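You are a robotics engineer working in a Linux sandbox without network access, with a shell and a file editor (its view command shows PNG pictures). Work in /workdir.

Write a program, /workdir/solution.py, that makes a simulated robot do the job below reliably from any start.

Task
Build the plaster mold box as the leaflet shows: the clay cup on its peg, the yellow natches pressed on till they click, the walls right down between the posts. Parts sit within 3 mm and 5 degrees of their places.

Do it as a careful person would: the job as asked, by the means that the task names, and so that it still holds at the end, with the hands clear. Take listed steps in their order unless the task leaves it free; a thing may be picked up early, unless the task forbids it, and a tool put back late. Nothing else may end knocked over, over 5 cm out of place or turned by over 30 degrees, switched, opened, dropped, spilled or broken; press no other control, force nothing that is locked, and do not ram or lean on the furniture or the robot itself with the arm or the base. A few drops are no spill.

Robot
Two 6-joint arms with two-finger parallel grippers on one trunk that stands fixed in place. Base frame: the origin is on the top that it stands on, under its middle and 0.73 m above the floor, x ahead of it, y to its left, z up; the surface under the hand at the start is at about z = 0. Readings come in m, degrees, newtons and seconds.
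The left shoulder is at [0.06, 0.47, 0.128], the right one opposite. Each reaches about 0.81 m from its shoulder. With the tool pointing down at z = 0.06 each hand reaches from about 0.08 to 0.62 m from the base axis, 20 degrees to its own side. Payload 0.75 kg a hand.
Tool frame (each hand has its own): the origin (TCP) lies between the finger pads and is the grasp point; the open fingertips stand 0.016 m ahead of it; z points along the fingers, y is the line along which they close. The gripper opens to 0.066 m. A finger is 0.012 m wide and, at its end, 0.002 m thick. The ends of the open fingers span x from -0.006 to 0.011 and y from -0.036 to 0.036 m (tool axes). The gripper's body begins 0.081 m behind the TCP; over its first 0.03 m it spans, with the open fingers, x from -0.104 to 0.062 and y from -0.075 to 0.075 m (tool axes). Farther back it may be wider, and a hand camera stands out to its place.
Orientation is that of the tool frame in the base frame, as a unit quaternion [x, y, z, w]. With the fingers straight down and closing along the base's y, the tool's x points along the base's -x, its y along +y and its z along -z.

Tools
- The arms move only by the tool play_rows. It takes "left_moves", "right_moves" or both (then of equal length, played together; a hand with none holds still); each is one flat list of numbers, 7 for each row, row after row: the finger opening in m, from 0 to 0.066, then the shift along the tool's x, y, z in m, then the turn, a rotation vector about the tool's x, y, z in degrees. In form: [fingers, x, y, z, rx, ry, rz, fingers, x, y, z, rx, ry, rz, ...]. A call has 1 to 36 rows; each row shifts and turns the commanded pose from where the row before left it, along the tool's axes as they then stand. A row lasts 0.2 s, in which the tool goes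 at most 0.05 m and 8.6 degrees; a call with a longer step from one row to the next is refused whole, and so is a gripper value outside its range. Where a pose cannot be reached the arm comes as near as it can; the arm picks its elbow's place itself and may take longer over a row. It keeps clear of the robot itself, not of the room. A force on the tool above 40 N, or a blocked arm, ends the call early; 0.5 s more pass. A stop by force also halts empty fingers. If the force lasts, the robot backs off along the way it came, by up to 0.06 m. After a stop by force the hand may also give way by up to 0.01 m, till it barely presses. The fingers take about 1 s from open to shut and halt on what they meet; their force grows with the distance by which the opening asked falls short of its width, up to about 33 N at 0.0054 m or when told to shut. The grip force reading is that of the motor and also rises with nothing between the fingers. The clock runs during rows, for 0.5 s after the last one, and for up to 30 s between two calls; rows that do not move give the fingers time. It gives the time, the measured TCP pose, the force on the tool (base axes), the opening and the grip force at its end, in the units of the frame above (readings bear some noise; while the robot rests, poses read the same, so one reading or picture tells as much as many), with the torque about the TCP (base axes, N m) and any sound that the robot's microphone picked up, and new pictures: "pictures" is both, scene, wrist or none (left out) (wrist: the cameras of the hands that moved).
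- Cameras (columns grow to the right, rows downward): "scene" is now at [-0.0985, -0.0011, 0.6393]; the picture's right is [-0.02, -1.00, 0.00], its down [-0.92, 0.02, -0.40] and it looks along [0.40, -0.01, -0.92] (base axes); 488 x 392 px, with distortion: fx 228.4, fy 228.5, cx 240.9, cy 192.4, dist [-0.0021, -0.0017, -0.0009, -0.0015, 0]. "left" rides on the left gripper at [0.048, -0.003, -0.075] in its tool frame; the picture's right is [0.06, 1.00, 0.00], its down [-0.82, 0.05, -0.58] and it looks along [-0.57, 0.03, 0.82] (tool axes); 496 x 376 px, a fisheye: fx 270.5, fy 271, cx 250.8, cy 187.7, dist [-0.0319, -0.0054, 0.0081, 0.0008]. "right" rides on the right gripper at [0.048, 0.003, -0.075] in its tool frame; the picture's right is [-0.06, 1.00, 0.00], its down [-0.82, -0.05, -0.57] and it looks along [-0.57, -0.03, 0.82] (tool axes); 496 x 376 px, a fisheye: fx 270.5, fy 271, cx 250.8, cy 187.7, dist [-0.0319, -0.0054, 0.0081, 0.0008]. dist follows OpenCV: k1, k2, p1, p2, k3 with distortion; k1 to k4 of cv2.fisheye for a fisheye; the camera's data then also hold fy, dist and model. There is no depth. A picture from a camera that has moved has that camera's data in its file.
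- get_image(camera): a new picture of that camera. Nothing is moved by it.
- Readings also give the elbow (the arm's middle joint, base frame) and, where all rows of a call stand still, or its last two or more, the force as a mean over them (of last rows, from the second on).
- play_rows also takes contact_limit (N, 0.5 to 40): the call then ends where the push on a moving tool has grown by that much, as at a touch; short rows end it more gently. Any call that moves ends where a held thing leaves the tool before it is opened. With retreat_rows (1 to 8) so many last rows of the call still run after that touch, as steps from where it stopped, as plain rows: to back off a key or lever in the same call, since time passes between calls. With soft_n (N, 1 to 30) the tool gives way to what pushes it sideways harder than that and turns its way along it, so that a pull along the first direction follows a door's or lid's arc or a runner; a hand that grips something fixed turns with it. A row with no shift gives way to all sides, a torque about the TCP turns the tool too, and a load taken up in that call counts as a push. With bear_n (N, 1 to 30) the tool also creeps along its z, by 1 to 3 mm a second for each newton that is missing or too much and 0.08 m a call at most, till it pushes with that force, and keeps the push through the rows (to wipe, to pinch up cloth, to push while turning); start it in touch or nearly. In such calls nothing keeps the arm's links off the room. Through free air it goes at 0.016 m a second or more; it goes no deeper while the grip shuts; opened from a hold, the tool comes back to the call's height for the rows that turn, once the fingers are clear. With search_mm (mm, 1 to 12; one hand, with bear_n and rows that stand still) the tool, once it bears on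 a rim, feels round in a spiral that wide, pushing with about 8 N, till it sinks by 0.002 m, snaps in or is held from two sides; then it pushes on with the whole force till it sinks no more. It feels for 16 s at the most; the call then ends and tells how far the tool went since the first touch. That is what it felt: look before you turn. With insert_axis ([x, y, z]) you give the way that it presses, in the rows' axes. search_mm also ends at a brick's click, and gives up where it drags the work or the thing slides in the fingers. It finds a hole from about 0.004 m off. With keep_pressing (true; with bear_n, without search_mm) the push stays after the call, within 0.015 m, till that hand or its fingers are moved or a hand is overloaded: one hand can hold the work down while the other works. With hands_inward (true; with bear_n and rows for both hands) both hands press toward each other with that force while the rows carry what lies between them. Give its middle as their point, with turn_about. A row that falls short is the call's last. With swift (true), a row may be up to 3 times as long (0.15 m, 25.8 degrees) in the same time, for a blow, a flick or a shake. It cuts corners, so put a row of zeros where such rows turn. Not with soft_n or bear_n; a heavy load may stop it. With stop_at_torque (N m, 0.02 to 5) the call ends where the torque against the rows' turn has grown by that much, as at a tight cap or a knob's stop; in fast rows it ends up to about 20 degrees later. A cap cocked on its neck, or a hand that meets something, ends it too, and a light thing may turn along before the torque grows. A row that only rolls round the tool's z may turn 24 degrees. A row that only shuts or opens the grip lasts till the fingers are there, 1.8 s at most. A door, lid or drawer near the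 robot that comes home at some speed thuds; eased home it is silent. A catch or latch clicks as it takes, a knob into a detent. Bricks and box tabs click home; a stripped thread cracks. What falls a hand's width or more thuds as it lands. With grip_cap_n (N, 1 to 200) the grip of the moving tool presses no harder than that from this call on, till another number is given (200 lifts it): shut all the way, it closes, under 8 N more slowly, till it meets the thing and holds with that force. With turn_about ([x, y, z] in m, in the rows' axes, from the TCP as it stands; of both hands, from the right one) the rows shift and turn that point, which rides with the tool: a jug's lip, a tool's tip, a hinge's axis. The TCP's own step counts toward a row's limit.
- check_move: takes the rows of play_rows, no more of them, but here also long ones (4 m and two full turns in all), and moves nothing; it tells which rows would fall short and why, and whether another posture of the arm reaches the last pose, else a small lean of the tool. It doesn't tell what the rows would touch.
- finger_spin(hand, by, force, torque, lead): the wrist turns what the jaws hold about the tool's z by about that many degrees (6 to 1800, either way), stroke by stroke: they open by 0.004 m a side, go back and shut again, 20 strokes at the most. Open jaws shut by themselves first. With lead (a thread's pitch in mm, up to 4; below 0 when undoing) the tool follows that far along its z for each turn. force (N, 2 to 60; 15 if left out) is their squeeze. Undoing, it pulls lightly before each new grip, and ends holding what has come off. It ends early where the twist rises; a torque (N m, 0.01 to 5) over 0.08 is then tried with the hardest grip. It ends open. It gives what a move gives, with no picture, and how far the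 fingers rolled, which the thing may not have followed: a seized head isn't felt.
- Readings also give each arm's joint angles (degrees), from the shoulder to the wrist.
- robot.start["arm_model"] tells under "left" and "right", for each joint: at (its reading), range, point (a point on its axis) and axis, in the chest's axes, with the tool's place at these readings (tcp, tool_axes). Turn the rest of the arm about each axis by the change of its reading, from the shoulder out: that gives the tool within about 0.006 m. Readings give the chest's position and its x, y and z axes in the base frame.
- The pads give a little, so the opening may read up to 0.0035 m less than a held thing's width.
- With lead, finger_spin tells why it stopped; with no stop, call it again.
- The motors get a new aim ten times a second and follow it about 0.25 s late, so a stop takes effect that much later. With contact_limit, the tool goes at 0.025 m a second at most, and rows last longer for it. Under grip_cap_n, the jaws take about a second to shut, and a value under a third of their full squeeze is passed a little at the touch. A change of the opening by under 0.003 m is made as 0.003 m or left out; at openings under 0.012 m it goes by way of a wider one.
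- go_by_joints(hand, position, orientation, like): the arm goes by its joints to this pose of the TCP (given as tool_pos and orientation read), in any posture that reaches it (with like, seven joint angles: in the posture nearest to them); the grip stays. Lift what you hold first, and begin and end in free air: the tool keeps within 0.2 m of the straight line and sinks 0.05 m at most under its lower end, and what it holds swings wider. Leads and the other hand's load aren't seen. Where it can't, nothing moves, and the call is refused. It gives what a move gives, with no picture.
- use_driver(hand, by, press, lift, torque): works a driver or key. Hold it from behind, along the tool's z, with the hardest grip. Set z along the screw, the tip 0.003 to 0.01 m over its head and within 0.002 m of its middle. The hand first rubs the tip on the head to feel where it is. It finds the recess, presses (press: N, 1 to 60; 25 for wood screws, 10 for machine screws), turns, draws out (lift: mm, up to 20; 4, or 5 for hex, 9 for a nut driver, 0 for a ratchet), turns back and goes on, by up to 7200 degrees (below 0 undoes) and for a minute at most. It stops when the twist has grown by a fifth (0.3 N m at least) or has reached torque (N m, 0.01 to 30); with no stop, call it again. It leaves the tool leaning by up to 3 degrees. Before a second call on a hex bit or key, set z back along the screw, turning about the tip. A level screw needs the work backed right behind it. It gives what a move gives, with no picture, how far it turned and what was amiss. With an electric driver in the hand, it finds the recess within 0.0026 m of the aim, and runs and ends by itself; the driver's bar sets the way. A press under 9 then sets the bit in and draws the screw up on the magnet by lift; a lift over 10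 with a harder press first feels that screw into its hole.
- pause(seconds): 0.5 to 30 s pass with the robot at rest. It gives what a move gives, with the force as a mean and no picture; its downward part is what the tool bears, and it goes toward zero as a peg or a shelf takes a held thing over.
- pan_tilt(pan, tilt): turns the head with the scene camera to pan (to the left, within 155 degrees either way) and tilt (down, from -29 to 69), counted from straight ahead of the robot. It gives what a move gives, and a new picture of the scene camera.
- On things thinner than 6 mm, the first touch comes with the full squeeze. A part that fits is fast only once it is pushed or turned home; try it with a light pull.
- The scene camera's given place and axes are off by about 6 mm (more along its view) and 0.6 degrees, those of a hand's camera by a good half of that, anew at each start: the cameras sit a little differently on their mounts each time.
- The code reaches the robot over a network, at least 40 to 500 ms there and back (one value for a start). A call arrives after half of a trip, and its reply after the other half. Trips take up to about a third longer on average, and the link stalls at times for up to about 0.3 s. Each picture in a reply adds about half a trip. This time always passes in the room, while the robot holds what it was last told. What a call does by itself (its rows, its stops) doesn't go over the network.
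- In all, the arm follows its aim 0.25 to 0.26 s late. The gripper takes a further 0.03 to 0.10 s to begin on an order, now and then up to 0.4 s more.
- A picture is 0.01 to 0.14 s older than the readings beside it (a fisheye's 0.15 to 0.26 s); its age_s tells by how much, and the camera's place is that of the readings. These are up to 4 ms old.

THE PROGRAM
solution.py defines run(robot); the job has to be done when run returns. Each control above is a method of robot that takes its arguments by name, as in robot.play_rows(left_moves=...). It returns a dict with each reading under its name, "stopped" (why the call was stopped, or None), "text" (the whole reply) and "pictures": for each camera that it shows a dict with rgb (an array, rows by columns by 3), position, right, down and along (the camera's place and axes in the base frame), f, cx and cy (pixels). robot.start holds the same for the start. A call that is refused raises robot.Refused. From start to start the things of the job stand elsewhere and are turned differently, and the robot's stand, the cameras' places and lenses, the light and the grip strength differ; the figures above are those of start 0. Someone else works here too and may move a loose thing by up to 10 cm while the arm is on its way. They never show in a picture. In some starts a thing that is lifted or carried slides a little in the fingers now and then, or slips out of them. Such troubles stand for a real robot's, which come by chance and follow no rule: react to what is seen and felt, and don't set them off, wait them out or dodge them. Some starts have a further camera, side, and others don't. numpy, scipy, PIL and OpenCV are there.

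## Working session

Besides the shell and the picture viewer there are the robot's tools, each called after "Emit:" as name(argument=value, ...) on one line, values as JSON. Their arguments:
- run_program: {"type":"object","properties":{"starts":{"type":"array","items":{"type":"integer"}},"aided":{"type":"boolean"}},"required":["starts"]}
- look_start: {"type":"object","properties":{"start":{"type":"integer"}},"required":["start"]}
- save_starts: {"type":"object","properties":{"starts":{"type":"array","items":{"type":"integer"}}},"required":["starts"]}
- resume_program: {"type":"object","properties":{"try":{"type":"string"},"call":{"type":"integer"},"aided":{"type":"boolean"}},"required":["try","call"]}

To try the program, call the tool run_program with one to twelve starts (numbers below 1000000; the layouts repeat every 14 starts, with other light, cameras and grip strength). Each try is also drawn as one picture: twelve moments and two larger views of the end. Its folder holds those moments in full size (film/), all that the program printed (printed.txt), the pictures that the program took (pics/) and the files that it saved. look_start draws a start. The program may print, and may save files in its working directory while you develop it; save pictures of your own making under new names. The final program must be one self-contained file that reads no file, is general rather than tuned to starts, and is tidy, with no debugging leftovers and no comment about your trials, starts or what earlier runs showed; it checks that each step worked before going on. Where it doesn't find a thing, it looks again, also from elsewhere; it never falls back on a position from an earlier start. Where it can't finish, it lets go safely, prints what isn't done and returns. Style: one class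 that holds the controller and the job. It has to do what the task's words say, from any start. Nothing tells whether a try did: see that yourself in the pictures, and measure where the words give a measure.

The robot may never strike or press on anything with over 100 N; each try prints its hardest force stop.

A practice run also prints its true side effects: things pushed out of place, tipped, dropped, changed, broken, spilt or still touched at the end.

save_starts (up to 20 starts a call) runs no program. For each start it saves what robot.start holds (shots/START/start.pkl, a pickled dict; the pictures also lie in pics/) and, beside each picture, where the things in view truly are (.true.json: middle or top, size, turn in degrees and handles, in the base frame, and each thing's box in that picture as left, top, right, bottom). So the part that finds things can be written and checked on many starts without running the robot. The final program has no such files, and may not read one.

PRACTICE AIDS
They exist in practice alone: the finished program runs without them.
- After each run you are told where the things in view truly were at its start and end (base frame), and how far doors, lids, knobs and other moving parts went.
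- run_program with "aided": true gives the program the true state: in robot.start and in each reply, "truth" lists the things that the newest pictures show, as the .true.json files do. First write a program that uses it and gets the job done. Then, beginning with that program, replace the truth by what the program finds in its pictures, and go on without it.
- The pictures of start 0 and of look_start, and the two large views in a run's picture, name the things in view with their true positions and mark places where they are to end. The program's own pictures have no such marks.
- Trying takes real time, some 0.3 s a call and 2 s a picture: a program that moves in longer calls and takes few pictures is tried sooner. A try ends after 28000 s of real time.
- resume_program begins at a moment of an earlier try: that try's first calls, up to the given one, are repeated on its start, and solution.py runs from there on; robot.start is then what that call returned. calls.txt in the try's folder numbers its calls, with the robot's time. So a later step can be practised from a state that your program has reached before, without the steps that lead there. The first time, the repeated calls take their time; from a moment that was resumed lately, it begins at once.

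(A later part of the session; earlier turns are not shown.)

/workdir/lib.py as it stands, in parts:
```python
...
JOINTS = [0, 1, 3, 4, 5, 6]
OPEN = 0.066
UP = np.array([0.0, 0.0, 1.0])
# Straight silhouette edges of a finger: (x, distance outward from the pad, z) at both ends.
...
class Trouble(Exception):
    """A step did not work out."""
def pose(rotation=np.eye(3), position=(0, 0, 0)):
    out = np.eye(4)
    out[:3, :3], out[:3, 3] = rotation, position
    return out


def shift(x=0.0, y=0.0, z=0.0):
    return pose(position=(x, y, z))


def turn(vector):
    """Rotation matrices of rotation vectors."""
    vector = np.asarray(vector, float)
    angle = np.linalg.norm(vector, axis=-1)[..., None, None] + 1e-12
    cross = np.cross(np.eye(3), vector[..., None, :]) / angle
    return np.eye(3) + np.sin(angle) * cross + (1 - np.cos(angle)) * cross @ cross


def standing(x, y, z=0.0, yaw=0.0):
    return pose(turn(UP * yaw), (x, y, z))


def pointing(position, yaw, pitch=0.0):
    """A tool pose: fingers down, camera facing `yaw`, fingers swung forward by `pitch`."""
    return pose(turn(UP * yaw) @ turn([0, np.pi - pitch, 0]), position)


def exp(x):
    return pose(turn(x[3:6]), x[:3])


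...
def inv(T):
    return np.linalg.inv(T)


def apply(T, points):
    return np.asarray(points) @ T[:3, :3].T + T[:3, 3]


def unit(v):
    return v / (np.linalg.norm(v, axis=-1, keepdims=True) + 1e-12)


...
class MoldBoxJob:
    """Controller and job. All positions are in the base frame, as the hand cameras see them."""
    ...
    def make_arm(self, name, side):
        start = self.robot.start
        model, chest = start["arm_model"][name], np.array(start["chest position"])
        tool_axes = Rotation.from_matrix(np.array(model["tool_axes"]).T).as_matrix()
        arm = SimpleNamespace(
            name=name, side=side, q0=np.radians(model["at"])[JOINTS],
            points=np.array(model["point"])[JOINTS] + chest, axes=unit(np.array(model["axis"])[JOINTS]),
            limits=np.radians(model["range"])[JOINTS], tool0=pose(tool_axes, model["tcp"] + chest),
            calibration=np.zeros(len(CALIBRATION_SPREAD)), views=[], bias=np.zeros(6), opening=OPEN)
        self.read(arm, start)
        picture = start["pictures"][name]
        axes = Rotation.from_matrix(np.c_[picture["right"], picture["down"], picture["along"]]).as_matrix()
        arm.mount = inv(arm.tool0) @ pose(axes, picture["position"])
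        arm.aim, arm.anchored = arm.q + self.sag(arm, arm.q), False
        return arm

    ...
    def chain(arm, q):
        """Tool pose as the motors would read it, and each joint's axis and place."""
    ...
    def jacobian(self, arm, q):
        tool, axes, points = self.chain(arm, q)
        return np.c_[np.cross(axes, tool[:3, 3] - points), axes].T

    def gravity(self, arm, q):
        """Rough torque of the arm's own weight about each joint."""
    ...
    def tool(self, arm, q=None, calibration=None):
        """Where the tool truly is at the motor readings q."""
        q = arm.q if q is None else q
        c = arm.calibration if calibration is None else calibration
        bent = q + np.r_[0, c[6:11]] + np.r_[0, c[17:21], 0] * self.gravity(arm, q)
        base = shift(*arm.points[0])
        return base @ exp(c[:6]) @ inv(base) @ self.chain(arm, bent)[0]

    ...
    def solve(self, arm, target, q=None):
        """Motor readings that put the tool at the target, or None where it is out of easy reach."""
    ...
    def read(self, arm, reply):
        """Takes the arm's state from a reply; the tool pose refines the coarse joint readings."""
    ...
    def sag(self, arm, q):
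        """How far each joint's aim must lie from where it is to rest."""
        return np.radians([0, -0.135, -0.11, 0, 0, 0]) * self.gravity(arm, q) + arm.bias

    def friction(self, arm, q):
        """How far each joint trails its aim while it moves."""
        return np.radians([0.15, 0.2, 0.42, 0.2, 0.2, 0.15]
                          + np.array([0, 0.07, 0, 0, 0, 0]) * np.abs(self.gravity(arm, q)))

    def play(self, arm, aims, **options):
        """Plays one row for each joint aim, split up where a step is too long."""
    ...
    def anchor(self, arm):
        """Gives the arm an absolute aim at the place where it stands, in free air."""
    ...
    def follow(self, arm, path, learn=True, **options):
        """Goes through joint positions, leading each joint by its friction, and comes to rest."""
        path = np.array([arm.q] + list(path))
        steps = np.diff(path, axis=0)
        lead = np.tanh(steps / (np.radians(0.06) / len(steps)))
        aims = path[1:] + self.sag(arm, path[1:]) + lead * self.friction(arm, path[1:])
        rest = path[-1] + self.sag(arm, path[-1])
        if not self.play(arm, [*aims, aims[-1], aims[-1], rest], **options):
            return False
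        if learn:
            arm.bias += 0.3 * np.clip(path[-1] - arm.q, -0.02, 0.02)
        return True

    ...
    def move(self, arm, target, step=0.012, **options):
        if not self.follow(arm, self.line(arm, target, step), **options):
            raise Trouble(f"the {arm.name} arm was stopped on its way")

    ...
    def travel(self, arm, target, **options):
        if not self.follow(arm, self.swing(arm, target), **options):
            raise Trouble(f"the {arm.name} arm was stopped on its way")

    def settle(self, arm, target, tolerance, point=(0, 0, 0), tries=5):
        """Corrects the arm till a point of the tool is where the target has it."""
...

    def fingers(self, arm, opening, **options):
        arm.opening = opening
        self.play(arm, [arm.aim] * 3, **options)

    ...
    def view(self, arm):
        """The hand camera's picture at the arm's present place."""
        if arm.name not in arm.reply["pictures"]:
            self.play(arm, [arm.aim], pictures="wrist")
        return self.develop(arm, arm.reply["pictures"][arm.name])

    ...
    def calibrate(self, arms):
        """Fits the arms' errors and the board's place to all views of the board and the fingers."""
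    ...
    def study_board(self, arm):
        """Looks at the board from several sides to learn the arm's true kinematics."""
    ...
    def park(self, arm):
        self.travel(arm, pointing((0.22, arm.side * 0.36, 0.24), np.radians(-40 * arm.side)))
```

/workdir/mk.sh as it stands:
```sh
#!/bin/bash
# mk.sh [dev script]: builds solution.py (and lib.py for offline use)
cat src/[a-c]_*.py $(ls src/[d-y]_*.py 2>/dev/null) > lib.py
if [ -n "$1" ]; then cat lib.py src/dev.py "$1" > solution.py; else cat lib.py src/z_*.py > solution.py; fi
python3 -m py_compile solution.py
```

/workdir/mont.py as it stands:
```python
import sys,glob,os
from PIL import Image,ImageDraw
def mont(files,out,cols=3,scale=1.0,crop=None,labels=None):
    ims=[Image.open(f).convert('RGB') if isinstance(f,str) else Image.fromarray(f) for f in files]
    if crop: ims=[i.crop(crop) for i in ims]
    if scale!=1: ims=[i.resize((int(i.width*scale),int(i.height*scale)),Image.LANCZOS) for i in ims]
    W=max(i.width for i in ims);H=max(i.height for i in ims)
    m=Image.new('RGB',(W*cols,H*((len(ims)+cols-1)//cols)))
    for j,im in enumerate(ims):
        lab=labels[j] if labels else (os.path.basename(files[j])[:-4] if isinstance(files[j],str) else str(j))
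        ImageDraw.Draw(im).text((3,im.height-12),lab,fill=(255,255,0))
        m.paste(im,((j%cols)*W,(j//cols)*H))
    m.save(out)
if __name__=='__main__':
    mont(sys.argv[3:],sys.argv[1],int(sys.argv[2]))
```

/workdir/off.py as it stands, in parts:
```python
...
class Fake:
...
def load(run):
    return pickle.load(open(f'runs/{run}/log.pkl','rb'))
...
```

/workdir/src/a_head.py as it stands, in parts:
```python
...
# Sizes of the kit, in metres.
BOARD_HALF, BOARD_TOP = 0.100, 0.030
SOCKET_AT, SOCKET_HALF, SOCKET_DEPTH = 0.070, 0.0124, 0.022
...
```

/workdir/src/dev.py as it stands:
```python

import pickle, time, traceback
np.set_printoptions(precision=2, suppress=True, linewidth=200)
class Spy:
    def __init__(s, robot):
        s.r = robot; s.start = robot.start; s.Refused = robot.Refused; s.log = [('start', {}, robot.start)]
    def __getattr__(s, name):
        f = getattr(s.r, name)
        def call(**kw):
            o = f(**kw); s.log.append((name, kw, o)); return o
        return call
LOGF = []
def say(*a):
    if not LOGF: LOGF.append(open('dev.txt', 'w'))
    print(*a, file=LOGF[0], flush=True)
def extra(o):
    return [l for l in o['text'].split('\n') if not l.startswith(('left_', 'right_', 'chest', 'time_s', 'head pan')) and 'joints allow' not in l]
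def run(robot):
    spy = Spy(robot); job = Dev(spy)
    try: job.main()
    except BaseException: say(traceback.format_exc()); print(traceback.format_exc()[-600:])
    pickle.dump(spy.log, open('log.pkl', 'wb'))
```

```bash
cd /workdir && sed 's/np.float64//g' runs/010_start0/dev.txt | cut -c1-520 | head -90
```

```text
[ 0.17 -0.02  0.03]
32 at grasp t 116.4 tool [122.53 169.51  35.61] off [ 0.31  0.15  0.39 -0.04  0.04 -0.17] w 0.0655 0.1 F [-0.3, -1.2, -2.2] None []
33 shut t 118.2 tool [121.78 169.2   35.95] off [-0.44 -0.15  0.05  0.11 -0.13  0.01] w 0.0514 33.4 F [-0.5, 1.0, -0.1] None []
[[124.0, 169.0, 27.0, -74.0, 0]]
34 lifted t 122.5 tool [122.85 168.21 177.33] off None w 0.0514 33.0 F [1.2, -3.7, -1.4] None []
40 hover t 136.0 tool [172.3  -17.22  80.84] off [ -0.2    0.36 -14.84  -0.09  -0.11   0.13] w 0.0514 32.7 F [-0.3, -1.4, -1.3] None []
[[174.0, -17.0, 71.0, -29.0, 0]]
41 pressed t 141.6 tool [172.06 -17.15  64.43] off [-0.13  0.12  1.57 -0.49 -1.69  0.3 ] w 0.0514 32.6 F [1.9, -8.6, 3.7] stopped in row 3 (left hand): it sank and bears again, or is held from two sides; the commanded pose is now the measured one ['the left tool went since the first touch: [-0.0008, 0.0033, -0.0118]', 'stopped in row 3 (left hand): it sank and bears again, or is held from two sides; the commanded pose is now the measured one']
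[[174.0, -18.0, 55.0, -30.0, 0]]
42 pause t 143.7 tool [172.08 -17.18  64.42] off [-0.15  0.14  1.58 -0.55 -1.76  0.3 ] w 0.0514 33.0 F [1.2, -6.7, 3.4] None []
43 open t 145.7 tool [172.26 -17.75  64.31] off [-0.72  0.32  1.69 -0.52 -1.98  0.29] w 0.066 0.0 F [2.4, -7.4, 1.4] None []
44 up t 148.7 tool [172.18 -16.79 142.81] off [ 1.   -0.1   1.46  0.01  0.14  0.05] w 0.066 0.0 F [-1.6, 4.1, -2.1] None []
[[174.0, -18.0, 55.0, -29.0, 0]]
51 at grasp t 165.9 tool [ 44.97 253.56  20.86] off [ 0.56 -0.03  1.14  0.03  0.08 -0.05] w 0.036 0.0 F [-0.6, 1.9, -2.5] None []
52 shut t 167.8 tool [ 44.97 253.73  21.05] off [ 0.73 -0.03  0.95  0.03  0.1  -0.05] w 0.0209 33.2 F [0.0, 1.5, -0.1] None []
[[47.0, 253.0, 10.0, 85.0, 0], [148.0, 236.0, 10.0, 90.0, 0], [80.0, 313.0, 10.0, 88.0, 0]]
53 lifted t 171.8 tool [ 46.44 252.88 161.65] off None w 0.0209 33.4 F [0.8, -2.6, 0.6] None []
60 hover t 188.4 tool [207.78 -52.53  60.19] off [ 0.46  0.23 -8.19 -0.11  0.09  0.02] w 0.0209 32.7 F [-1.8, 9.0, -2.2] None []
[[211.0, -53.0, 49.0, 130.0, 0], [148.0, 236.0, 10.0, 90.0, 0], [80.0, 313.0, 10.0, 88.0, 0]]
61 pressed t 206.5 tool [207.02 -52.34  47.  ] off [ 1.13 -0.17  5.   -0.07 -0.94 -0.22] w 0.0204 32.9 F [2.5, -11.1, 2.7] stopped in row 3 (left hand): it sank and bears again, or is held from two sides; the commanded pose is now the measured one ['the left tool went since the first touch: [-0.0017, 0.0031, -0.0085]', 'heard: snap', 'stopped in row 3 (left hand): it sank and bears again, or is held from two sides; the commanded pose is now the measured one']
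[[210.0, -53.0, 38.0, 121.0, 1], [148.0, 236.0, 10.0, 90.0, 0], [80.0, 313.0, 10.0, 88.0, 0]]
62 pause t 208.5 tool [207.   -52.27  47.02] off [ 1.2  -0.13  4.98 -0.06 -0.96 -0.22] w 0.0204 33.1 F [2.1, -9.2, 3.0] None []
63 open t 210.5 tool [207.02 -52.44  46.88] off [ 1.06 -0.24  5.12 -0.06 -1.07 -0.21] w 0.0355 0.1 F [1.7, -6.8, 0.8] None []
64 up t 213.5 tool [206.47 -51.75 126.47] off [ 0.89  0.11  0.4  -0.12  0.41 -0.17] w 0.0355 0.1 F [-3.8, 14.3, -4.2] None []
[[210.0, -53.0, 38.0, 121.0, 0], [148.0, 236.0, 10.0, 90.0, 0], [80.0, 313.0, 10.0, 88.0, 0]]
71 at grasp t 230.7 tool [145.69 237.45  21.44] off [0.01 0.55 0.56 0.04 0.03 0.18] w 0.0355 0.1 F [-3.4, 5.6, -0.7] None []
72 shut t 232.6 tool [145.79 237.18  21.66] off [-0.09  0.28  0.34  0.11  0.01  0.17] w 0.0209 32.8 F [0.4, -1.8, 0.6] None []
[[210.0, -53.0, 38.0, 121.0, 0], [148.0, 237.0, 10.0, 90.0, 0], [80.0, 313.0, 10.0, 88.0, 0]]
73 lifted t 236.6 tool [145.59 237.06 160.49] off None w 0.0209 33.5 F [-1.1, 4.9, -3.9] None []
77 hover t 249.8 tool [208.38  18.77  59.68] off [ 0.16  0.45 -7.68 -0.02 -0.02 -0.08] w 0.0209 32.6 F [1.7, -4.6, -1.2] None []
[[210.0, -53.0, 38.0, 121.0, 0], [210.0, 19.0, 48.0, -45.0, 0], [80.0, 313.0, 10.0, 88.0, 0]]
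78 pressed t 256.8 tool [207.95  19.22  49.58] off [ 0.18 -0.17  2.42 -1.96 -0.94 -0.02] w 0.0211 33.4 F [-0.6, -0.3, -0.2] stopped in row 3 (left hand): it sank and bears again, or is held from two sides; the commanded pose is now the measured one ['the left tool went since the first touch: [-0.0014, 0.003, -0.0064]', 'heard: snap', 'stopped in row 3 (left hand): it sank and bears again, or is held from two sides; the commanded pose is now the measured one']
[[210.0, -53.0, 38.0, 121.0, 0], [210.0, 19.0, 38.0, -45.0, 0], [80.0, 313.0, 10.0, 88.0, 0]]
79 pause t 258.8 tool [207.83  19.21  49.58] off [ 0.08 -0.24  2.42 -1.96 -0.94 -0.02] w 0.0211 32.5 F [0.9, 0.4, -0.6] None []
80 open t 260.4 tool [208.    19.37  49.55] off [ 0.32 -0.24  2.45 -1.92 -0.89 -0.02] w 0.036 0.0 F [0.0, 0.6, -1.3] None []
81 up t 263.5 tool [207.94  20.07 126.94] off [ 0.5  -0.62  2.58  0.36  0.14 -0.05] w 0.036 0.1 F [0.2, -0.2, -1.7] None []
[[210.0, -53.0, 38.0, 121.0, 0], [210.0, 19.0, 38.0, -45.0, 0], [80.0, 313.0, 10.0, 88.0, 0]]
88 at grasp t 279.8 tool [ 77.41 313.84  21.62] off [ 0.64 -0.39  0.38  0.03  0.04  0.23] w 0.036 0.0 F [-1.7, 2.5, 0.4] None []
89 shut t 281.6 tool [ 77.6  313.74  21.52] off [ 0.54 -0.2   0.48  0.01  0.12  0.23] w 0.0209 32.9 F [-1.4, 3.8, 0.7] None []
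[[210.0, -53.0, 38.0, 121.0, 0], [210.0, 19.0, 38.0, -45.0, 0], [80.0, 313.0, 10.0, 88.0, 0]]
90 lifted t 285.6 tool [ 77.51 312.52 161.29] off None w 0.0209 33.5 F [1.0, 0.7, -0.9] None []
95 hover t 297.7 tool [136.59  18.58  60.37] off [-0.74  0.17 -8.37  0.21 -0.11 -0.06] w 0.0209 32.5 F [0.1, 0.4, -1.4] None []
[[210.0, -53.0, 38.0, 121.0, 0], [210.0, 19.0, 38.0, -45.0, 0], [139.0, 18.0, 49.0, 133.0, 0]]
96 pressed t 314.9 tool [135.38  19.25  48.68] off [ 0.59 -0.21  3.32  0.31 -0.54 -0.4 ] w 0.0209 32.7 F [1.3, -2.2, 3.2] stopped in row 3 (left hand): it sank and bears again, or is held from two sides; the commanded pose is now the measured one ['the left tool went since the first touch: [-0.0018, 0.0037, -0.0072]', 'heard: snap', 'stopped in row 3 (left hand): it sank and bears again, or is held from two sides; the commanded pose is now the measured one']
[[210.0, -53.0, 38.0, 121.0, 0], [210.0, 19.0, 38.0, -45.0, 0], [138.0, 19.0, 38.0, 128.0, 1]]
97 pause t 316.9 tool [135.37  19.26  48.62] off [ 0.6  -0.2   3.38  0.37 -0.55 -0.4 ] w 0.0209 33.1 F [0.3, -2.8, 3.0] None []
98 open t 318.5 tool [135.95  18.28  48.38] off [-0.5  -0.49  3.62  0.42 -0.85 -0.28] w 0.0358 0.0 F [1.1, -3.9, 0.5] None []
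99 up t 321.5 tool [135.67  19.31 125.14] off [ 0.96  0.56  3.22  0.07 -0.12 -0.09] w 0.0358 0.0 F [-0.8, 1.8, -2.6] None []
[[210.0, -53.0, 38.0, 121.0, 0], [210.0, 19.0, 38.0, -45.0, 0], [138.0, 19.0, 38.0, 128.0, 0]]
106 at grasp t 337.9 tool [241.09 249.74  73.93] off [0.92 0.45 0.8  0.03 0.26 0.11] w 0.0389 0.0 F [0.5, 0.3, -1.7] None []
107 shut t 339.6 tool [241.88 249.17  74.31] off [-0.04  0.85  0.75 -0.06  0.05  0.13] w 0.0235 33.0 F [0.3, 1.2, 0.1] None []
[[254.0, 139.0, 49.0, -51.0, 0], [203.0, 127.0, 49.0, -87.0, 0], [244.0, 250.0, 49.0, -60.0, 1], [204.0, 299.0, 49.0, -111.0, 0]]
108 lifted t 343.3 tool [240.62 250.11 200.61] off None w 0.0235 33.7 F [-2.0, 1.5, -1.8] None []
115 hover t 359.6 tool [242.07 -87.54 109.89] off [ -9.68   0.13 -25.09  -0.04  -0.22  -0.05] w 0.0235 32.9 F [1.4, -5.8, -0.9] None []
[[254.0, 139.0, 49.0, -51.0, 0], [203.0, 127.0, 49.0, -87.0, 0], [244.0, -87.0, 84.0, -90.0, 1], [204.0, 299.0, 49.0, -111.0, 0]]
116 pressed t 378.2 tool [244.29 -94.21 100.82] off [-12.85   2.35 -14.29   0.17  -2.56   0.38] w 0.0235 33.0 F [-0.8, -7.0, 14.8] None ['the left tool went since the first touch: [0.0014, -0.0044, -0.0018]']
[[254.0, 139.0, 49.0, -51.0, 0], [203.0, 127.0, 49.0, -87.0, 0], [246.0, -94.0, 77.0, -90.0, 1], [204.0, 299.0, 49.0, -111.0, 0]]
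117 pause t 380.1 tool [244.28 -94.3  100.8 ] off [-12.93   2.34 -14.23   0.18  -2.6    0.37] w 0.0235 33.2 F [-0.9, -5.9, 14.8] None []
118 open t 382.6 tool [244.34 -94.48 101.04] off [-13.18   2.4  -14.4    0.18  -2.7    0.24] w 0.0384 0.0 F [0.5, -0.5, 1.4] None []
119 up t 385.6 tool [260.31 -87.21 160.83] off [14.58 15.96 15.79 -0.31  2.28 -0.78] w 0.0384 0.1 F [2.7, -4.6, 0.8] None []
[[254.0, 139.0, 49.0, -51.0, 0], [203.0, 127.0, 49.0, -87.0, 0], [245.0, -50.0, 40.0, -42.0, 90], [204.0, 299.0, 49.0, -111.0, 0]]
126 at grasp t 402.6 tool [202.46 299.15  74.7 ] off [-0.37  0.3   0.3  -0.13 -0.1   0.34] w 0.0384 0.0 F [-0.3, -0.5, -0.9] None []
127 shut t 404.5 tool [202.35 299.23  74.83] off [-0.25  0.35  0.17 -0.15 -0.09  0.08] w 0.0233 33.0 F [1.6, 0.2, 1.0] None []
[[254.0, 139.0, 49.0, -51.0, 0], [203.0, 127.0, 49.0, -87.0, 0], [245.0, -50.0, 40.0, -42.0, 90], [204.0, 299.0, 49.0, -111.0, 0]]
128 lifted t 408.3 tool [201.1  299.8  200.83] off None w 0.0233 33.0 F [-1.9, 2.9, -3.1] None []
Traceback (most recent call last):
  File "solution.py", line 541, in run
    try: job.main()
         ~~~~~~~~^^
  File "solution.py", line 580, in main
    s.carry(arm,'corner post',pointing((x,y,.075),D(yaw),D(p)),pointing((bx+u,by+v,.075+.008),D(yaw2),D(p)),0.038,0.2,0.027,10,4)
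    ~~~~~~~^^^^^^^^^^^^^^^^^^^^^^^^^^^^^^^^^^^^^^^^^^^^^^^^^^^^^^^^^^^^^^^^^^^^^^^^^^^^^^^^^^^^^^^^^^^^^^^^^^^^^^^^^^^^^^^^^^^^^^
  File "solution.py", line 558, in carry
    s.travel(arm,pose(P[:3,:3],(P[0,3],P[1,3],high)),pictures='wrist')
    ~~~~~~~~^^^^^^^^^^^^^^^^^^^^^^^^^^^^^^^^^^^^^^^^^^^^^^^^^^^^^^^^^^
  File "solution.py", line 305, in travel
    if not self.follow(arm, self.swing(arm, target), **options):
                            ~~~~~~~~~~^^^^^^^^^^^^^
  File "solution.py", line 292, in swing
    raise Trouble(f"the {arm.name} arm cannot reach its goal")
<run_path>.Trouble: the left arm cannot reach its goal
```

View /workdir/runs/010_start0/film.png

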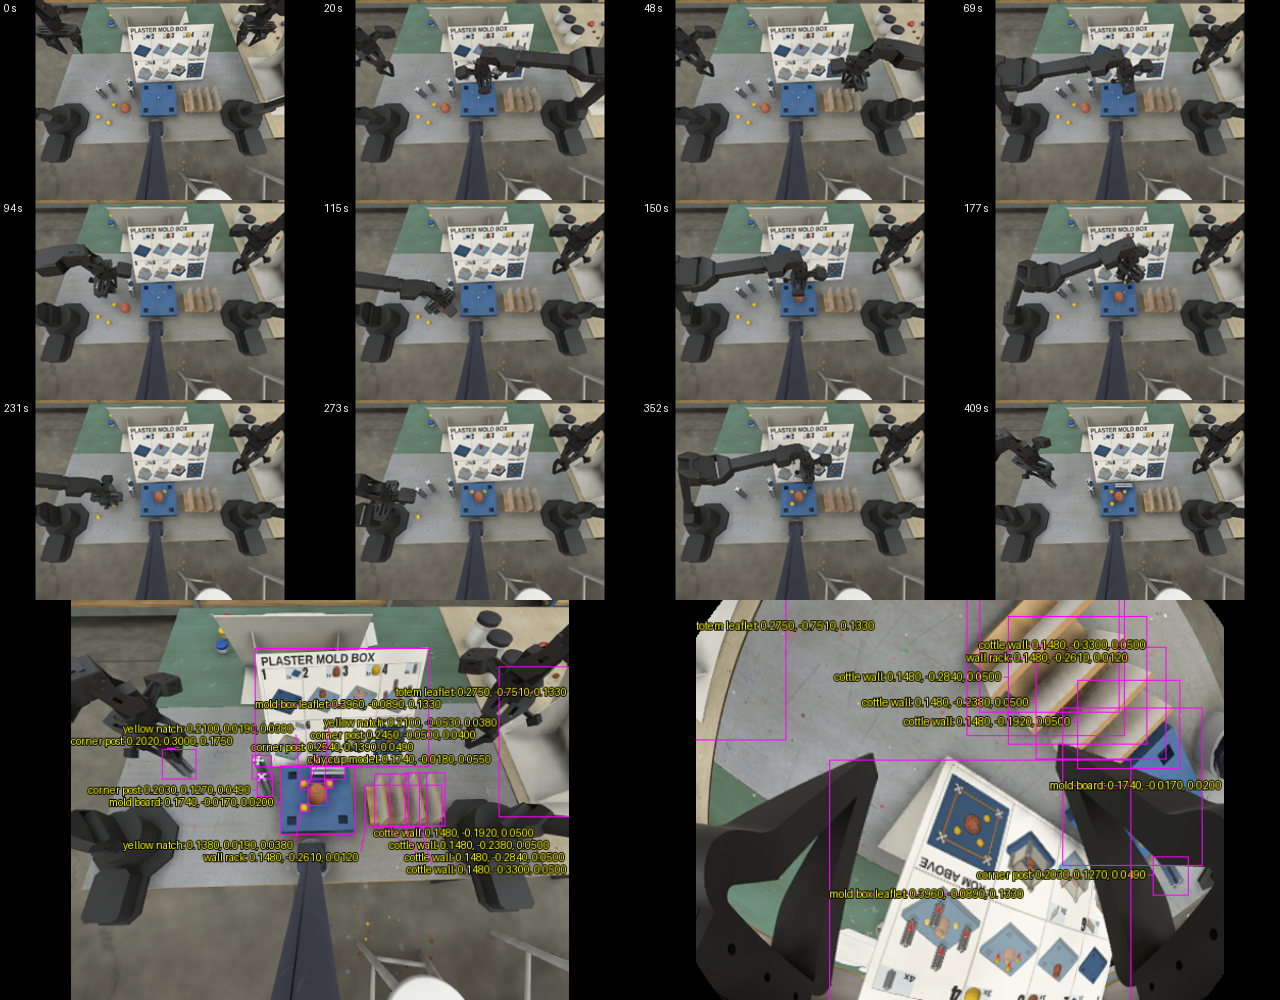

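```bash
cd /workdir && sed -i 's/BOARD_HALF, BOARD_TOP = 0.100, 0.030/BOARD_HALF, BOARD_TOP = 0.100, 0.028/' src/a_head.py; ./mk.sh e3.py; cat > t10.py <<'E'
from off import *
from mont import mont
log=load('010_start0')
def im(i,h='left'): return log[i][2]['pictures'][h]['rgb']
have=[i for i,(n,k,o) in enumerate(log) if 'left' in o.get('pictures',{})]
print(have)
sel=[33,40,44,52,60,64,107,115,116,127,128,119]
mont([im(i) for i in sel],'v/a.png',3,1,labels=list(map(str,sel)))
E
python3 t10.py
```

```text
[0, 16, 17, 18, 19, 20, 21, 22, 23, 24, 29, 33, 34, 35, 40, 41, 43, 44, 49, 52, 53, 54, 60, 61, 63, 64, 69, 72, 73, 74, 77, 78, 80, 81, 86, 89, 90, 91, 95, 96, 98, 99, 104, 107, 108, 109, 115, 116, 118, 119, 124, 127, 128]
```

View /workdir/v/a.png

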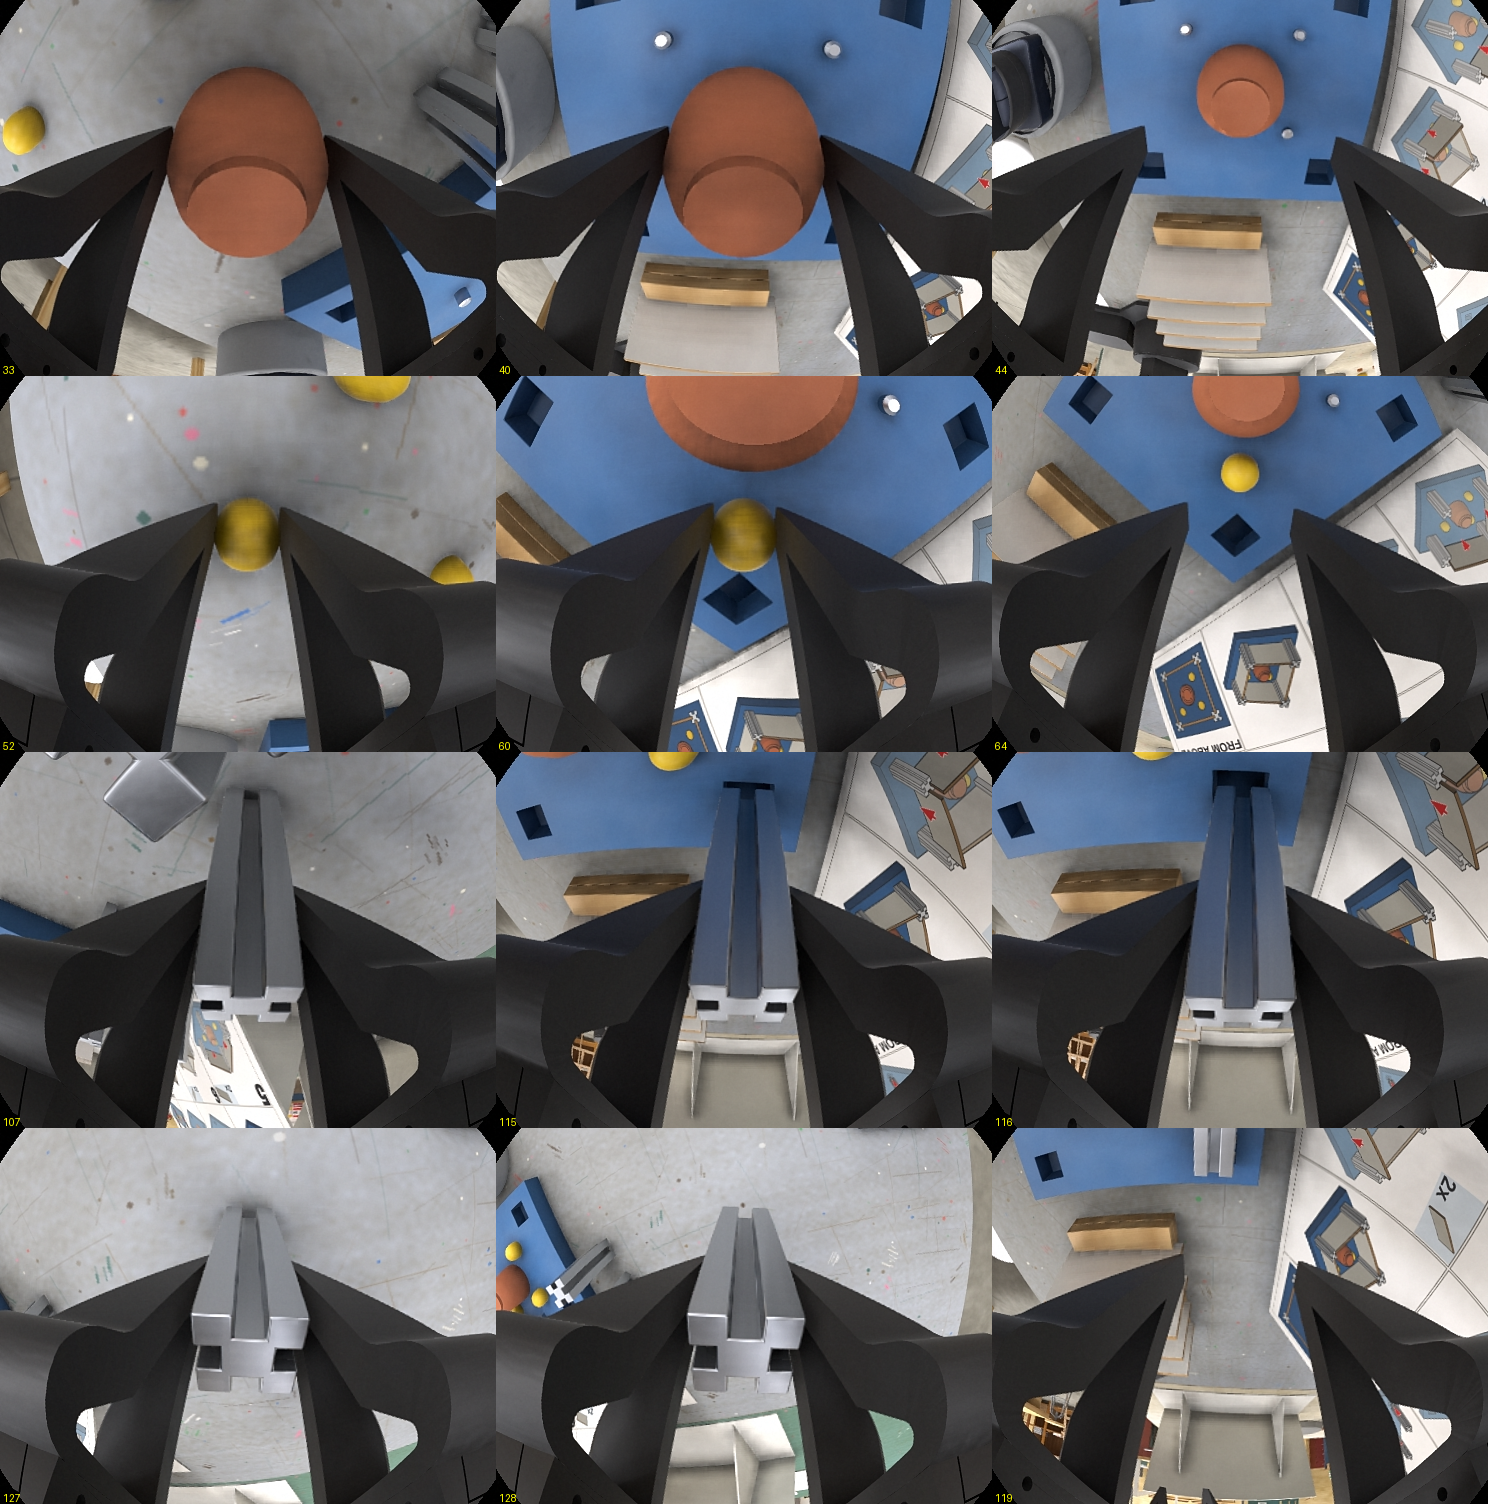

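```bash
cd /workdir && cat > t12.py <<'E'
from off import *
rows={'left':[], 'right':[]}
for run in ['008_start0','009_start0','010_start0','007_start6']:
    log=load(run); job=MoldBoxJob(Fake(log))
    cmd={}
    for n,k,o in log[1:]:
        for arm in (job.left,job.right):
            h=arm.name
            if h+'_tool_pos' not in o: continue
            moved=False
            if n=='go_by_joints' and k['hand']==h:
                cmd[h]=pose(Rotation.from_quat(k['orientation']).as_matrix(),k['position']); moved=True
            if n=='play_rows' and h+'_moves' in k and h in cmd:
                for r in np.reshape(k[h+'_moves'],(-1,7)): cmd[h]=cmd[h]@exp(np.r_[r[1:4],np.radians(r[4:])])
                moved=True
                if 'bear_n' in k or o['stopped']: del cmd[h]; continue
            if not moved: continue
            job.read(arm,o); a=arm.q.copy()
            for _ in range(5):
                T=job.chain(arm,a)[0]; a=a+np.linalg.solve(job.jacobian(arm,a),np.r_[cmd[h][:3,3]-T[:3,3],log(cmd[h]@inv(T))[3:]])
            W=np.r_[o.get(h+'_mean force',o[h+'_contact_force']),o[h+'_moment']]
            rows[h].append((run,a-arm.q,job.jacobian(arm,arm.q).T@W,job.gravity(arm,arm.q)))
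for h in rows:
  for run in ['008_start0','010_start0','007_start6']:
    R=[r for r in rows[h] if r[0]==run]
    d,t,g=[np.array([r[i] for r in R]) for i in (1,2,3)]
    print(h,run,len(d))
    for j in range(6):
        A=np.c_[d[:,j],g[:,j],np.ones(len(d))] if j in(1,2,4) else np.c_[d[:,j],np.ones(len(d))]
        c=np.linalg.lstsq(A,t[:,j],rcond=None)[0]
        print('  ',j,c,'res',(t[:,j]-A@c).std().round(3),'tstd',t[:,j].std().round(3),'dstd deg',np.degrees(d[:,j].std()).round(3))
print(log[5][2]['text'])
E
python3 t12.py
```

```text
Traceback (most recent call last):
  File "/workdir/t12.py", line 20, in <module>
    T=job.chain(arm,a)[0]; a=a+np.linalg.solve(job.jacobian(arm,a),np.r_[cmd[h][:3,3]-T[:3,3],log(cmd[h]@inv(T))[3:]])
                                                                                              ~~~^^^^^^^^^^^^^^^
TypeError: 'list' object is not callable
```

```bash
cd /workdir && sed -i 's/log=load(run); job=MoldBoxJob(Fake(log))/L=load(run); job=MoldBoxJob(Fake(L))/; s/in log\[1:\]/in L[1:]/; s/print(log\[5\]/print(L[5]/' t12.py && python3 t12.py
```

```text
left 008_start0 78
   0 [-14.18  -0.07] res 0.259 tstd 0.26 dstd deg 0.081
   1 [93.28  0.31 -0.38] res 0.635 tstd 0.694 dstd deg 0.212
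   2 [-196.28    2.18  -11.93] res 1.347 tstd 1.513 dstd deg 0.196
   3 [-7.27  0.02] res 0.095 tstd 0.096 dstd deg 0.115
   4 [-45.48   0.25  -0.37] res 0.786 tstd 0.799 dstd deg 0.171
   5 [-0.53  0.01] res 0.026 tstd 0.026 dstd deg 0.154
left 010_start0 95
   0 [8.17 0.03] res 0.188 tstd 0.189 dstd deg 0.112
   1 [34.84  0.12  0.1 ] res 0.72 tstd 0.737 dstd deg 0.402
   2 [-113.55   -0.46    1.32] res 1.313 tstd 1.394 dstd deg 0.223
   3 [-0.55  0.02] res 0.106 tstd 0.106 dstd deg 0.107
   4 [-41.18  -1.66  -0.02] res 0.807 tstd 0.828 dstd deg 0.178
   5 [-2.59  0.  ] res 0.029 tstd 0.031 dstd deg 0.206
left 007_start6 21
   0 [ 2.24 -0.08] res 0.223 tstd 0.223 dstd deg 0.083
   1 [-7.25  0.01  0.11] res 0.438 tstd 0.441 dstd deg 0.296
   2 [-154.08    0.3    -2.35] res 1.056 tstd 1.123 dstd deg 0.149
   3 [-5.3  -0.01] res 0.105 tstd 0.105 dstd deg 0.122
   4 [ 4.97 -0.49 -0.2 ] res 0.502 tstd 0.509 dstd deg 0.189
   5 [ 1.94 -0.  ] res 0.03 tstd 0.03 dstd deg 0.165
right 008_start0 13
   0 [-14.64   0.03] res 0.133 tstd 0.137 dstd deg 0.119
   1 [-29.9   -0.05   0.13] res 0.494 tstd 0.502 dstd deg 0.369
   2 [-170.99    2.52  -13.1 ] res 1.147 tstd 1.293 dstd deg 0.16
   3 [ 1.69 -0.  ] res 0.115 tstd 0.115 dstd deg 0.107
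   4 [-116.92    1.17   -0.27] res 0.5 tstd 0.595 dstd deg 0.135
   5 [ 2.79 -0.01] res 0.027 tstd 0.028 dstd deg 0.146
right 010_start0 13
   0 [-12.47   0.03] res 0.145 tstd 0.146 dstd deg 0.087
   1 [-23.11  -0.08   0.22] res 0.413 tstd 0.42 dstd deg 0.364
   2 [-196.63    0.2    -2.72] res 1.012 tstd 1.142 dstd deg 0.156
   3 [6.37 0.  ] res 0.084 tstd 0.085 dstd deg 0.103
   4 [67.86 -1.11 -0.5 ] res 0.539 tstd 0.577 dstd deg 0.142
   5 [ 0.77 -0.01] res 0.026 tstd 0.026 dstd deg 0.085
right 007_start6 13
   0 [12.01 -0.03] res 0.197 tstd 0.197 dstd deg 0.057
   1 [126.14   0.33  -0.15] res 0.693 tstd 0.73 dstd deg 0.315
   2 [-234.74    0.86   -6.02] res 1.342 tstd 1.503 dstd deg 0.153
   3 [-7.68 -0.06] res 0.091 tstd 0.092 dstd deg 0.105
   4 [-133.03    1.16    0.12] res 0.791 tstd 0.865 dstd deg 0.112
   5 [-2.61 -0.  ] res 0.032 tstd 0.032 dstd deg 0.095
time_s: 14.1
left_tool_pos: [0.2198, 0.36, 0.2405]
left_orientation: [0.34, 0.94, -0.002, 0.002]
left_contact_force: [0.4, 0.3, 0.6]
left_moment: [0.08, 0.13, 0.03]
left_width: 0.0659
left_gripper_force: 0.1
left_joint angles: [34.4, -31.5, 0.0, 116.7, 0.1, 94.6, -5.4]
left_elbow: [-0.0271, 0.5301, 0.4153]
right_tool_pos: [0.1741, -0.1202, 0.2107]
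right_orientation: [-0.703, 0.704, -0.073, -0.074]
right_contact_force: [0.2, 0.8, 0.6]
right_moment: [-0.25, -0.04, -0.05]
right_width: 0.0659
right_gripper_force: 0.1
right_joint angles: [73.7, 9.4, 0.0, 82.2, -3.3, 100.0, -16.5]
right_elbow: [0.0901, -0.3671, 0.414]
right joints allow a turn about the tool's z of: [190.0, -150.0]
chest position: [0.0001, 0.0, 0.1279]
chest axes: [[1.0, 0.0, 0.0], [0.0, 1.0, 0.0], [0.0, 0.0, 1.0]]
```

```bash
cd /workdir && python3 - <<'E'
s=open('src/b_kin.py').read()
s=s.replace('''    def fingers(self, arm, opening, **options):''','''    def push(self, arm, stages, point, **options):
        """Goes through (tool pose, force, rows) stages, bearing with each force at a point of the tool."""
        aims, (q, force) = [], arm.pushing or (arm.q, np.zeros(3))
        for target, next_force, count in stages:
            goal = self.solve(arm, target, q)
            if goal is None:
                raise Trouble(f"the {arm.name} arm cannot reach its goal")
            moving = np.tanh((goal - q) / np.radians(0.06))
            arm.lead = np.where(np.abs(goal - q) > 1e-4, moving, arm.lead)
            for k in np.arange(1, count + 1) / count:
                now = q + k * (goal - q)
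                place = apply(self.tool(arm, now), point)
                lever = [apply(self.tool(arm, now + 1e-4 * joint), point) - place for joint in np.eye(6)]
                torque = np.array(lever) / 1e-4 @ (force + k * (next_force - force))
                aims.append(now + self.sag(arm, now) + arm.lead * self.friction(arm, now) + torque / STIFFNESS)
            q, force = goal, np.asarray(next_force, float)
        arm.pushing = q, force
        return self.play(arm, aims + aims[-1:], **options)

    def fingers(self, arm, opening, **options):''')
s=s.replace('''        path = np.array([arm.q] + list(path))
''','''        path, arm.pushing, arm.lead = np.array([arm.q] + list(path)), None, np.zeros(6)
''')
s=s.replace("bias=np.zeros(6), opening=OPEN)","bias=np.zeros(6), opening=OPEN,\n            pushing=None, lead=np.zeros(6))")
open('src/b_kin.py','w').write(s)
s=open('src/a_head.py').read()
s=s.replace('OPEN = 0.066\n','STIFFNESS = np.array([43.0, 265.0, 227.0, 10.4, 37.0, 10.4])\nOPEN = 0.066\n')
open('src/a_head.py','w').write(s)
E
cat >> src/dev.py <<'E'
D=np.radians
def tr(arm,name,near=None):
    out=[ [round(c*1e3) for c in t['centre']]+[t['yaw'],t['tilt']] for t in arm.reply.get('truth',[]) if t['name']==name]
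    return out if near is None or not out else min(out,key=lambda t:np.hypot(t[0]-near[0]*1e3,t[1]-near[1]*1e3))
def mm(T): return log(T)*np.repeat([1e3,57.3],3)
def snapshot(job):
    import copy
    d={k:v for k,v in vars(job).items() if k!='robot'}
    keep=[(a,a.views,a.reply) for a in (job.left,job.right)]
    for a,_,r in keep: a.views=[]; a.reply={**r,'pictures':{}}
    pickle.dump(d,open(f'state_{job.robot.base+len(job.robot.log)-1}.pkl','wb'))
    for a,v,r in keep: a.views=v; a.reply=r
E
python3 - <<'E'
s=open('/workdir/src/dev.py').read()
s=s.replace("s.r = robot; s.start","s.base = BASE; s.r = robot; s.start")
s=s.replace("    spy = Spy(robot); job = Dev(spy)\n","""    spy = Spy(robot)
    if STATE:
        import base64, zlib
        job = Dev.__new__(Dev); vars(job).update(pickle.loads(zlib.decompress(base64.b64decode(STATE)))); job.robot = spy
    else: job = Dev(spy)
""")
s=s.replace("    pickle.dump(spy.log,","    snapshot(job)\n    pickle.dump(spy.log,")
open('/workdir/src/dev.py','w').write(s)
E
cat > mk.sh <<'E'
#!/bin/bash
# mk.sh [dev script [state_N.pkl]]: builds solution.py (and lib.py for offline use)
cat src/[a-c]_*.py $(ls src/[d-y]_*.py 2>/dev/null) > lib.py
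if [ -n "$1" ]; then
  cat lib.py src/dev.py "$1" > solution.py
  python3 - "$2" >> solution.py <<'P'
import sys,base64,zlib,re
f=sys.argv[1]
print('BASE =',int(re.findall(r'state_(\d+)',f)[0]) if f else 0)
print('STATE =',repr(base64.b64encode(zlib.compress(open(f,'rb').read())).decode()) if f else None)
P
else cat lib.py src/z_*.py > solution.py; fi
python3 -m py_compile solution.py
E
cat > e4.py <<'E'
class Dev(MoldBoxJob):
    def post(s,arm,P0,S,pitch,gz):
        G=P0@pointing((0,0,gz),0,D(pitch))@shift(x=-0.003); hold=inv(G)@P0
        high=0.205
        s.fingers(arm,0.038)
        s.travel(arm,pose(G[:3,:3],(G[0,3],G[1,3],high)))
        s.move(arm,shift(z=0.125-G[2,3])@G,pictures='wrist')
        s.move(arm,shift(z=0.01)@G); s.move(arm,G); s.settle(arm,G,0.001)
        s.fingers(arm,0.0,pictures='wrist'); say('shut',mm(inv(G)@s.tool(arm)),arm.width,tr(arm,'corner post',P0[:3,3]))
        hold[0,3]=(inv(s.tool(arm))@P0)[0,3]; hold[2,3]=(inv(s.tool(arm))@P0)[2,3]
        s.move(arm,pose(G[:3,:3],(G[0,3],G[1,3],high)),pictures='wrist')
        d=np.array([-1.,-1.,0])
        def at(off,z,tilt): return S@shift(*((0.012-off)*d+z*UP))@pose(turn(np.cross(UP,unit(d))*D(tilt)))@shift(*(-0.012*d))@inv(hold)
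        def rep(tag):
            P=inv(S)@s.tool(arm)@hold
            say(len(s.robot.log)-1,tag,'corner',(apply(P,0.012*d)-0.012*d)*1e3,'rot',mm(P)[3:],'F',arm.reply['left_contact_force'],arm.reply['stopped'],extra(arm.reply),tr(arm,'corner post',S[:3,3]))
        T=at(0,0,0); s.travel(arm,pose(T[:3,:3],(T[0,3],T[1,3],high)),pictures='wrist')
        H=at(0.0025,0.004,10)
        s.move(arm,shift(z=0.012)@H); s.move(arm,H); s.settle(arm,H,0.0008,point=hold[:3,3],tries=3); s.view(arm); rep('hover')
        f=S[:3,:3]@d; pt=apply(hold,0.012*d); Z=np.zeros(3)
        s.push(arm,[(at(0.0025,-0.0025,10),Z,4)],pt,pictures='wrist'); rep('dip')
        s.push(arm,[(at(0.0,-0.003,10),f*1.2,4)],pt,pictures='wrist'); rep('side')
        s.push(arm,[(at(0.0,-0.006,6),f*1.2-UP,4)],pt,pictures='wrist'); rep('6')
        s.push(arm,[(at(0.0,-0.010,0),f*0.8-UP,5)],pt,pictures='wrist'); rep('0')
        s.push(arm,[(at(0.0,-0.020,0),Z-2*UP,5)],hold[:3,3],pictures='wrist'); rep('down')
        s.push(arm,[(at(0.0,-0.020,0),Z-6*UP,3)],hold[:3,3],pictures='wrist'); rep('press')
        z=(inv(S)@s.tool(arm)@hold)[2,3]
        if z>-0.012: raise Trouble('not in')
        for F in [(1,0,0),(-1,0,0),(0,1,0),(0,-1,0)]:
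            s.push(arm,[(at(0.0,z,0),S[:3,:3]@np.array(F)*1.5,4)],(0,0,0),pictures='wrist'); rep(str(F))
        s.push(arm,[(at(0.0,z,0),Z-UP,3)],hold[:3,3]); 
        s.fingers(arm,0.038,pictures='wrist'); rep('open')
        s.move(arm,shift(z=0.06)@at(0,z,0),pictures='wrist'); rep('up')
        s.move(arm,pose(T[:3,:3],(T[0,3],T[1,3],high)))
        snapshot(s)
    def main(s):
        for arm in (s.right, s.left):
            s.anchor(arm); s.park(arm)
        for arm in (s.right, s.left):
            s.study_board(arm); s.park(arm)
        s.calibrate([s.right, s.left]); snapshot(s)
        arm=s.left; say(s.board[:3,3]*1e3)
        for (x,y,yaw,p),(u,v) in zip([(.2413,.249,-60,20),(.2023,.299,-21,15),(.2013,.127,-177,10),(.2523,.139,-51,10)],[(.07,-.07),(-.07,-.07),(.07,.07),(-.07,.07)]):
            s.post(arm,standing(x,y,0,D(yaw)),s.board@standing(u,v,0,D(-90)),p,0.075)
        s.park(arm)
E
./mk.sh e4.py
```

```text
(no output)
```

Emit:
run_program(starts=[0], aided=true)

```text
start 0: the program ran to its end; ended at 330 s after 125 calls; force stops 1, the hardest at 40 N; side effects: mold post0 is still touched; picture: runs/011_start0/film.png
truly, at the start (base frame, m): clay cup model middle [0.124, 0.169, 0.027], turned -74.0 degrees; corner post middle [0.254, 0.139, 0.049], turned -51.0 degrees; corner post middle [0.203, 0.127, 0.049], turned -87.0 degrees; corner post middle [0.243, 0.249, 0.049], turned -60.0 degrees; corner post middle [0.204, 0.299, 0.049], turned -111.0 degrees; cottle wall middle [0.148, -0.192, 0.05], turned 0.0 degrees; cottle wall middle [0.148, -0.238, 0.05], turned 0.0 degrees; cottle wall middle [0.148, -0.284, 0.05], turned 0.0 degrees; cottle wall middle [0.148, -0.33, 0.05], turned 0.0 degrees; yellow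 natch middle [0.047, 0.253, 0.01], turned 85.0 degrees; yellow natch middle [0.148, 0.236, 0.01], turned 90.0 degrees; yellow natch middle [0.08, 0.313, 0.01], turned 88.0 degrees; totem leaflet middle [0.275, -0.751, 0.133], turned 0.0 degrees; wall rack middle [0.148, -0.261, 0.012], turned -90.0 degrees; glaze jar middle [0.645, -0.72, 0.053], turned 14.0 degrees; mold box leaflet middle [0.396, -0.089, 0.133], turned -88.0 degrees
truly, at the end (base frame, m): clay cup model middle [0.124, 0.169, 0.027], turned -74.0 degrees; corner post middle [0.105, 0.045, 0.077], turned -91.0 degrees; corner post middle [0.244, 0.053, 0.059], turned 0.0 degrees; corner post middle [0.244, -0.087, 0.059], turned -90.0 degrees; corner post middle [0.104, -0.087, 0.059], turned -180.0 degrees; cottle wall middle [0.148, -0.192, 0.05], turned 0.0 degrees; cottle wall middle [0.148, -0.238, 0.05], turned 0.0 degrees; cottle wall middle [0.148, -0.284, 0.05], turned 0.0 degrees; cottle wall middle [0.148, -0.33, 0.05], turned 0.0 degrees; yellow natch middle [0.047, 0.253, 0.01], turned 85.0 degrees; yellow natch middle [0.148, 0.236, 0.01], turned 90.0 degrees; yellow natch middle [0.08, 0.313, 0.01], turned 88.0 degrees; mold board middle [0.174, -0.017, 0.02], turned -90.0 degrees; wall rack middle [0.148, -0.261, 0.012], turned -90.0 degrees; mold box leaflet middle [0.396, -0.089, 0.133], turned -88.0 degrees; totem leaflet middle [0.275, -0.751, 0.133], turned 0.0 degrees
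Traceback (most recent call last):
  File "solution.py", line 566, in run
    try: job.main()
         ~~~~~~~~^^
  File "solution.py", line 625, in main
    s.post(arm,standing(x,y,0,D(yaw)),s.board@standing(u,v,0,D(-90)),p,0.075)
    ~~~~~~^^^^^^^^^^^^^^^^^^^^^^^^^^^^^^^^^^^^^^^^^^^^^^^^^^^^^^^^^^^^^^^^^^^
  File "solution.py", line 609, in post
    if z>-0.012: raise Trouble('not in')
                 ^^^^^^^^^^^^^^^^^^^^^^^
<run_path>.Trouble: not in
```

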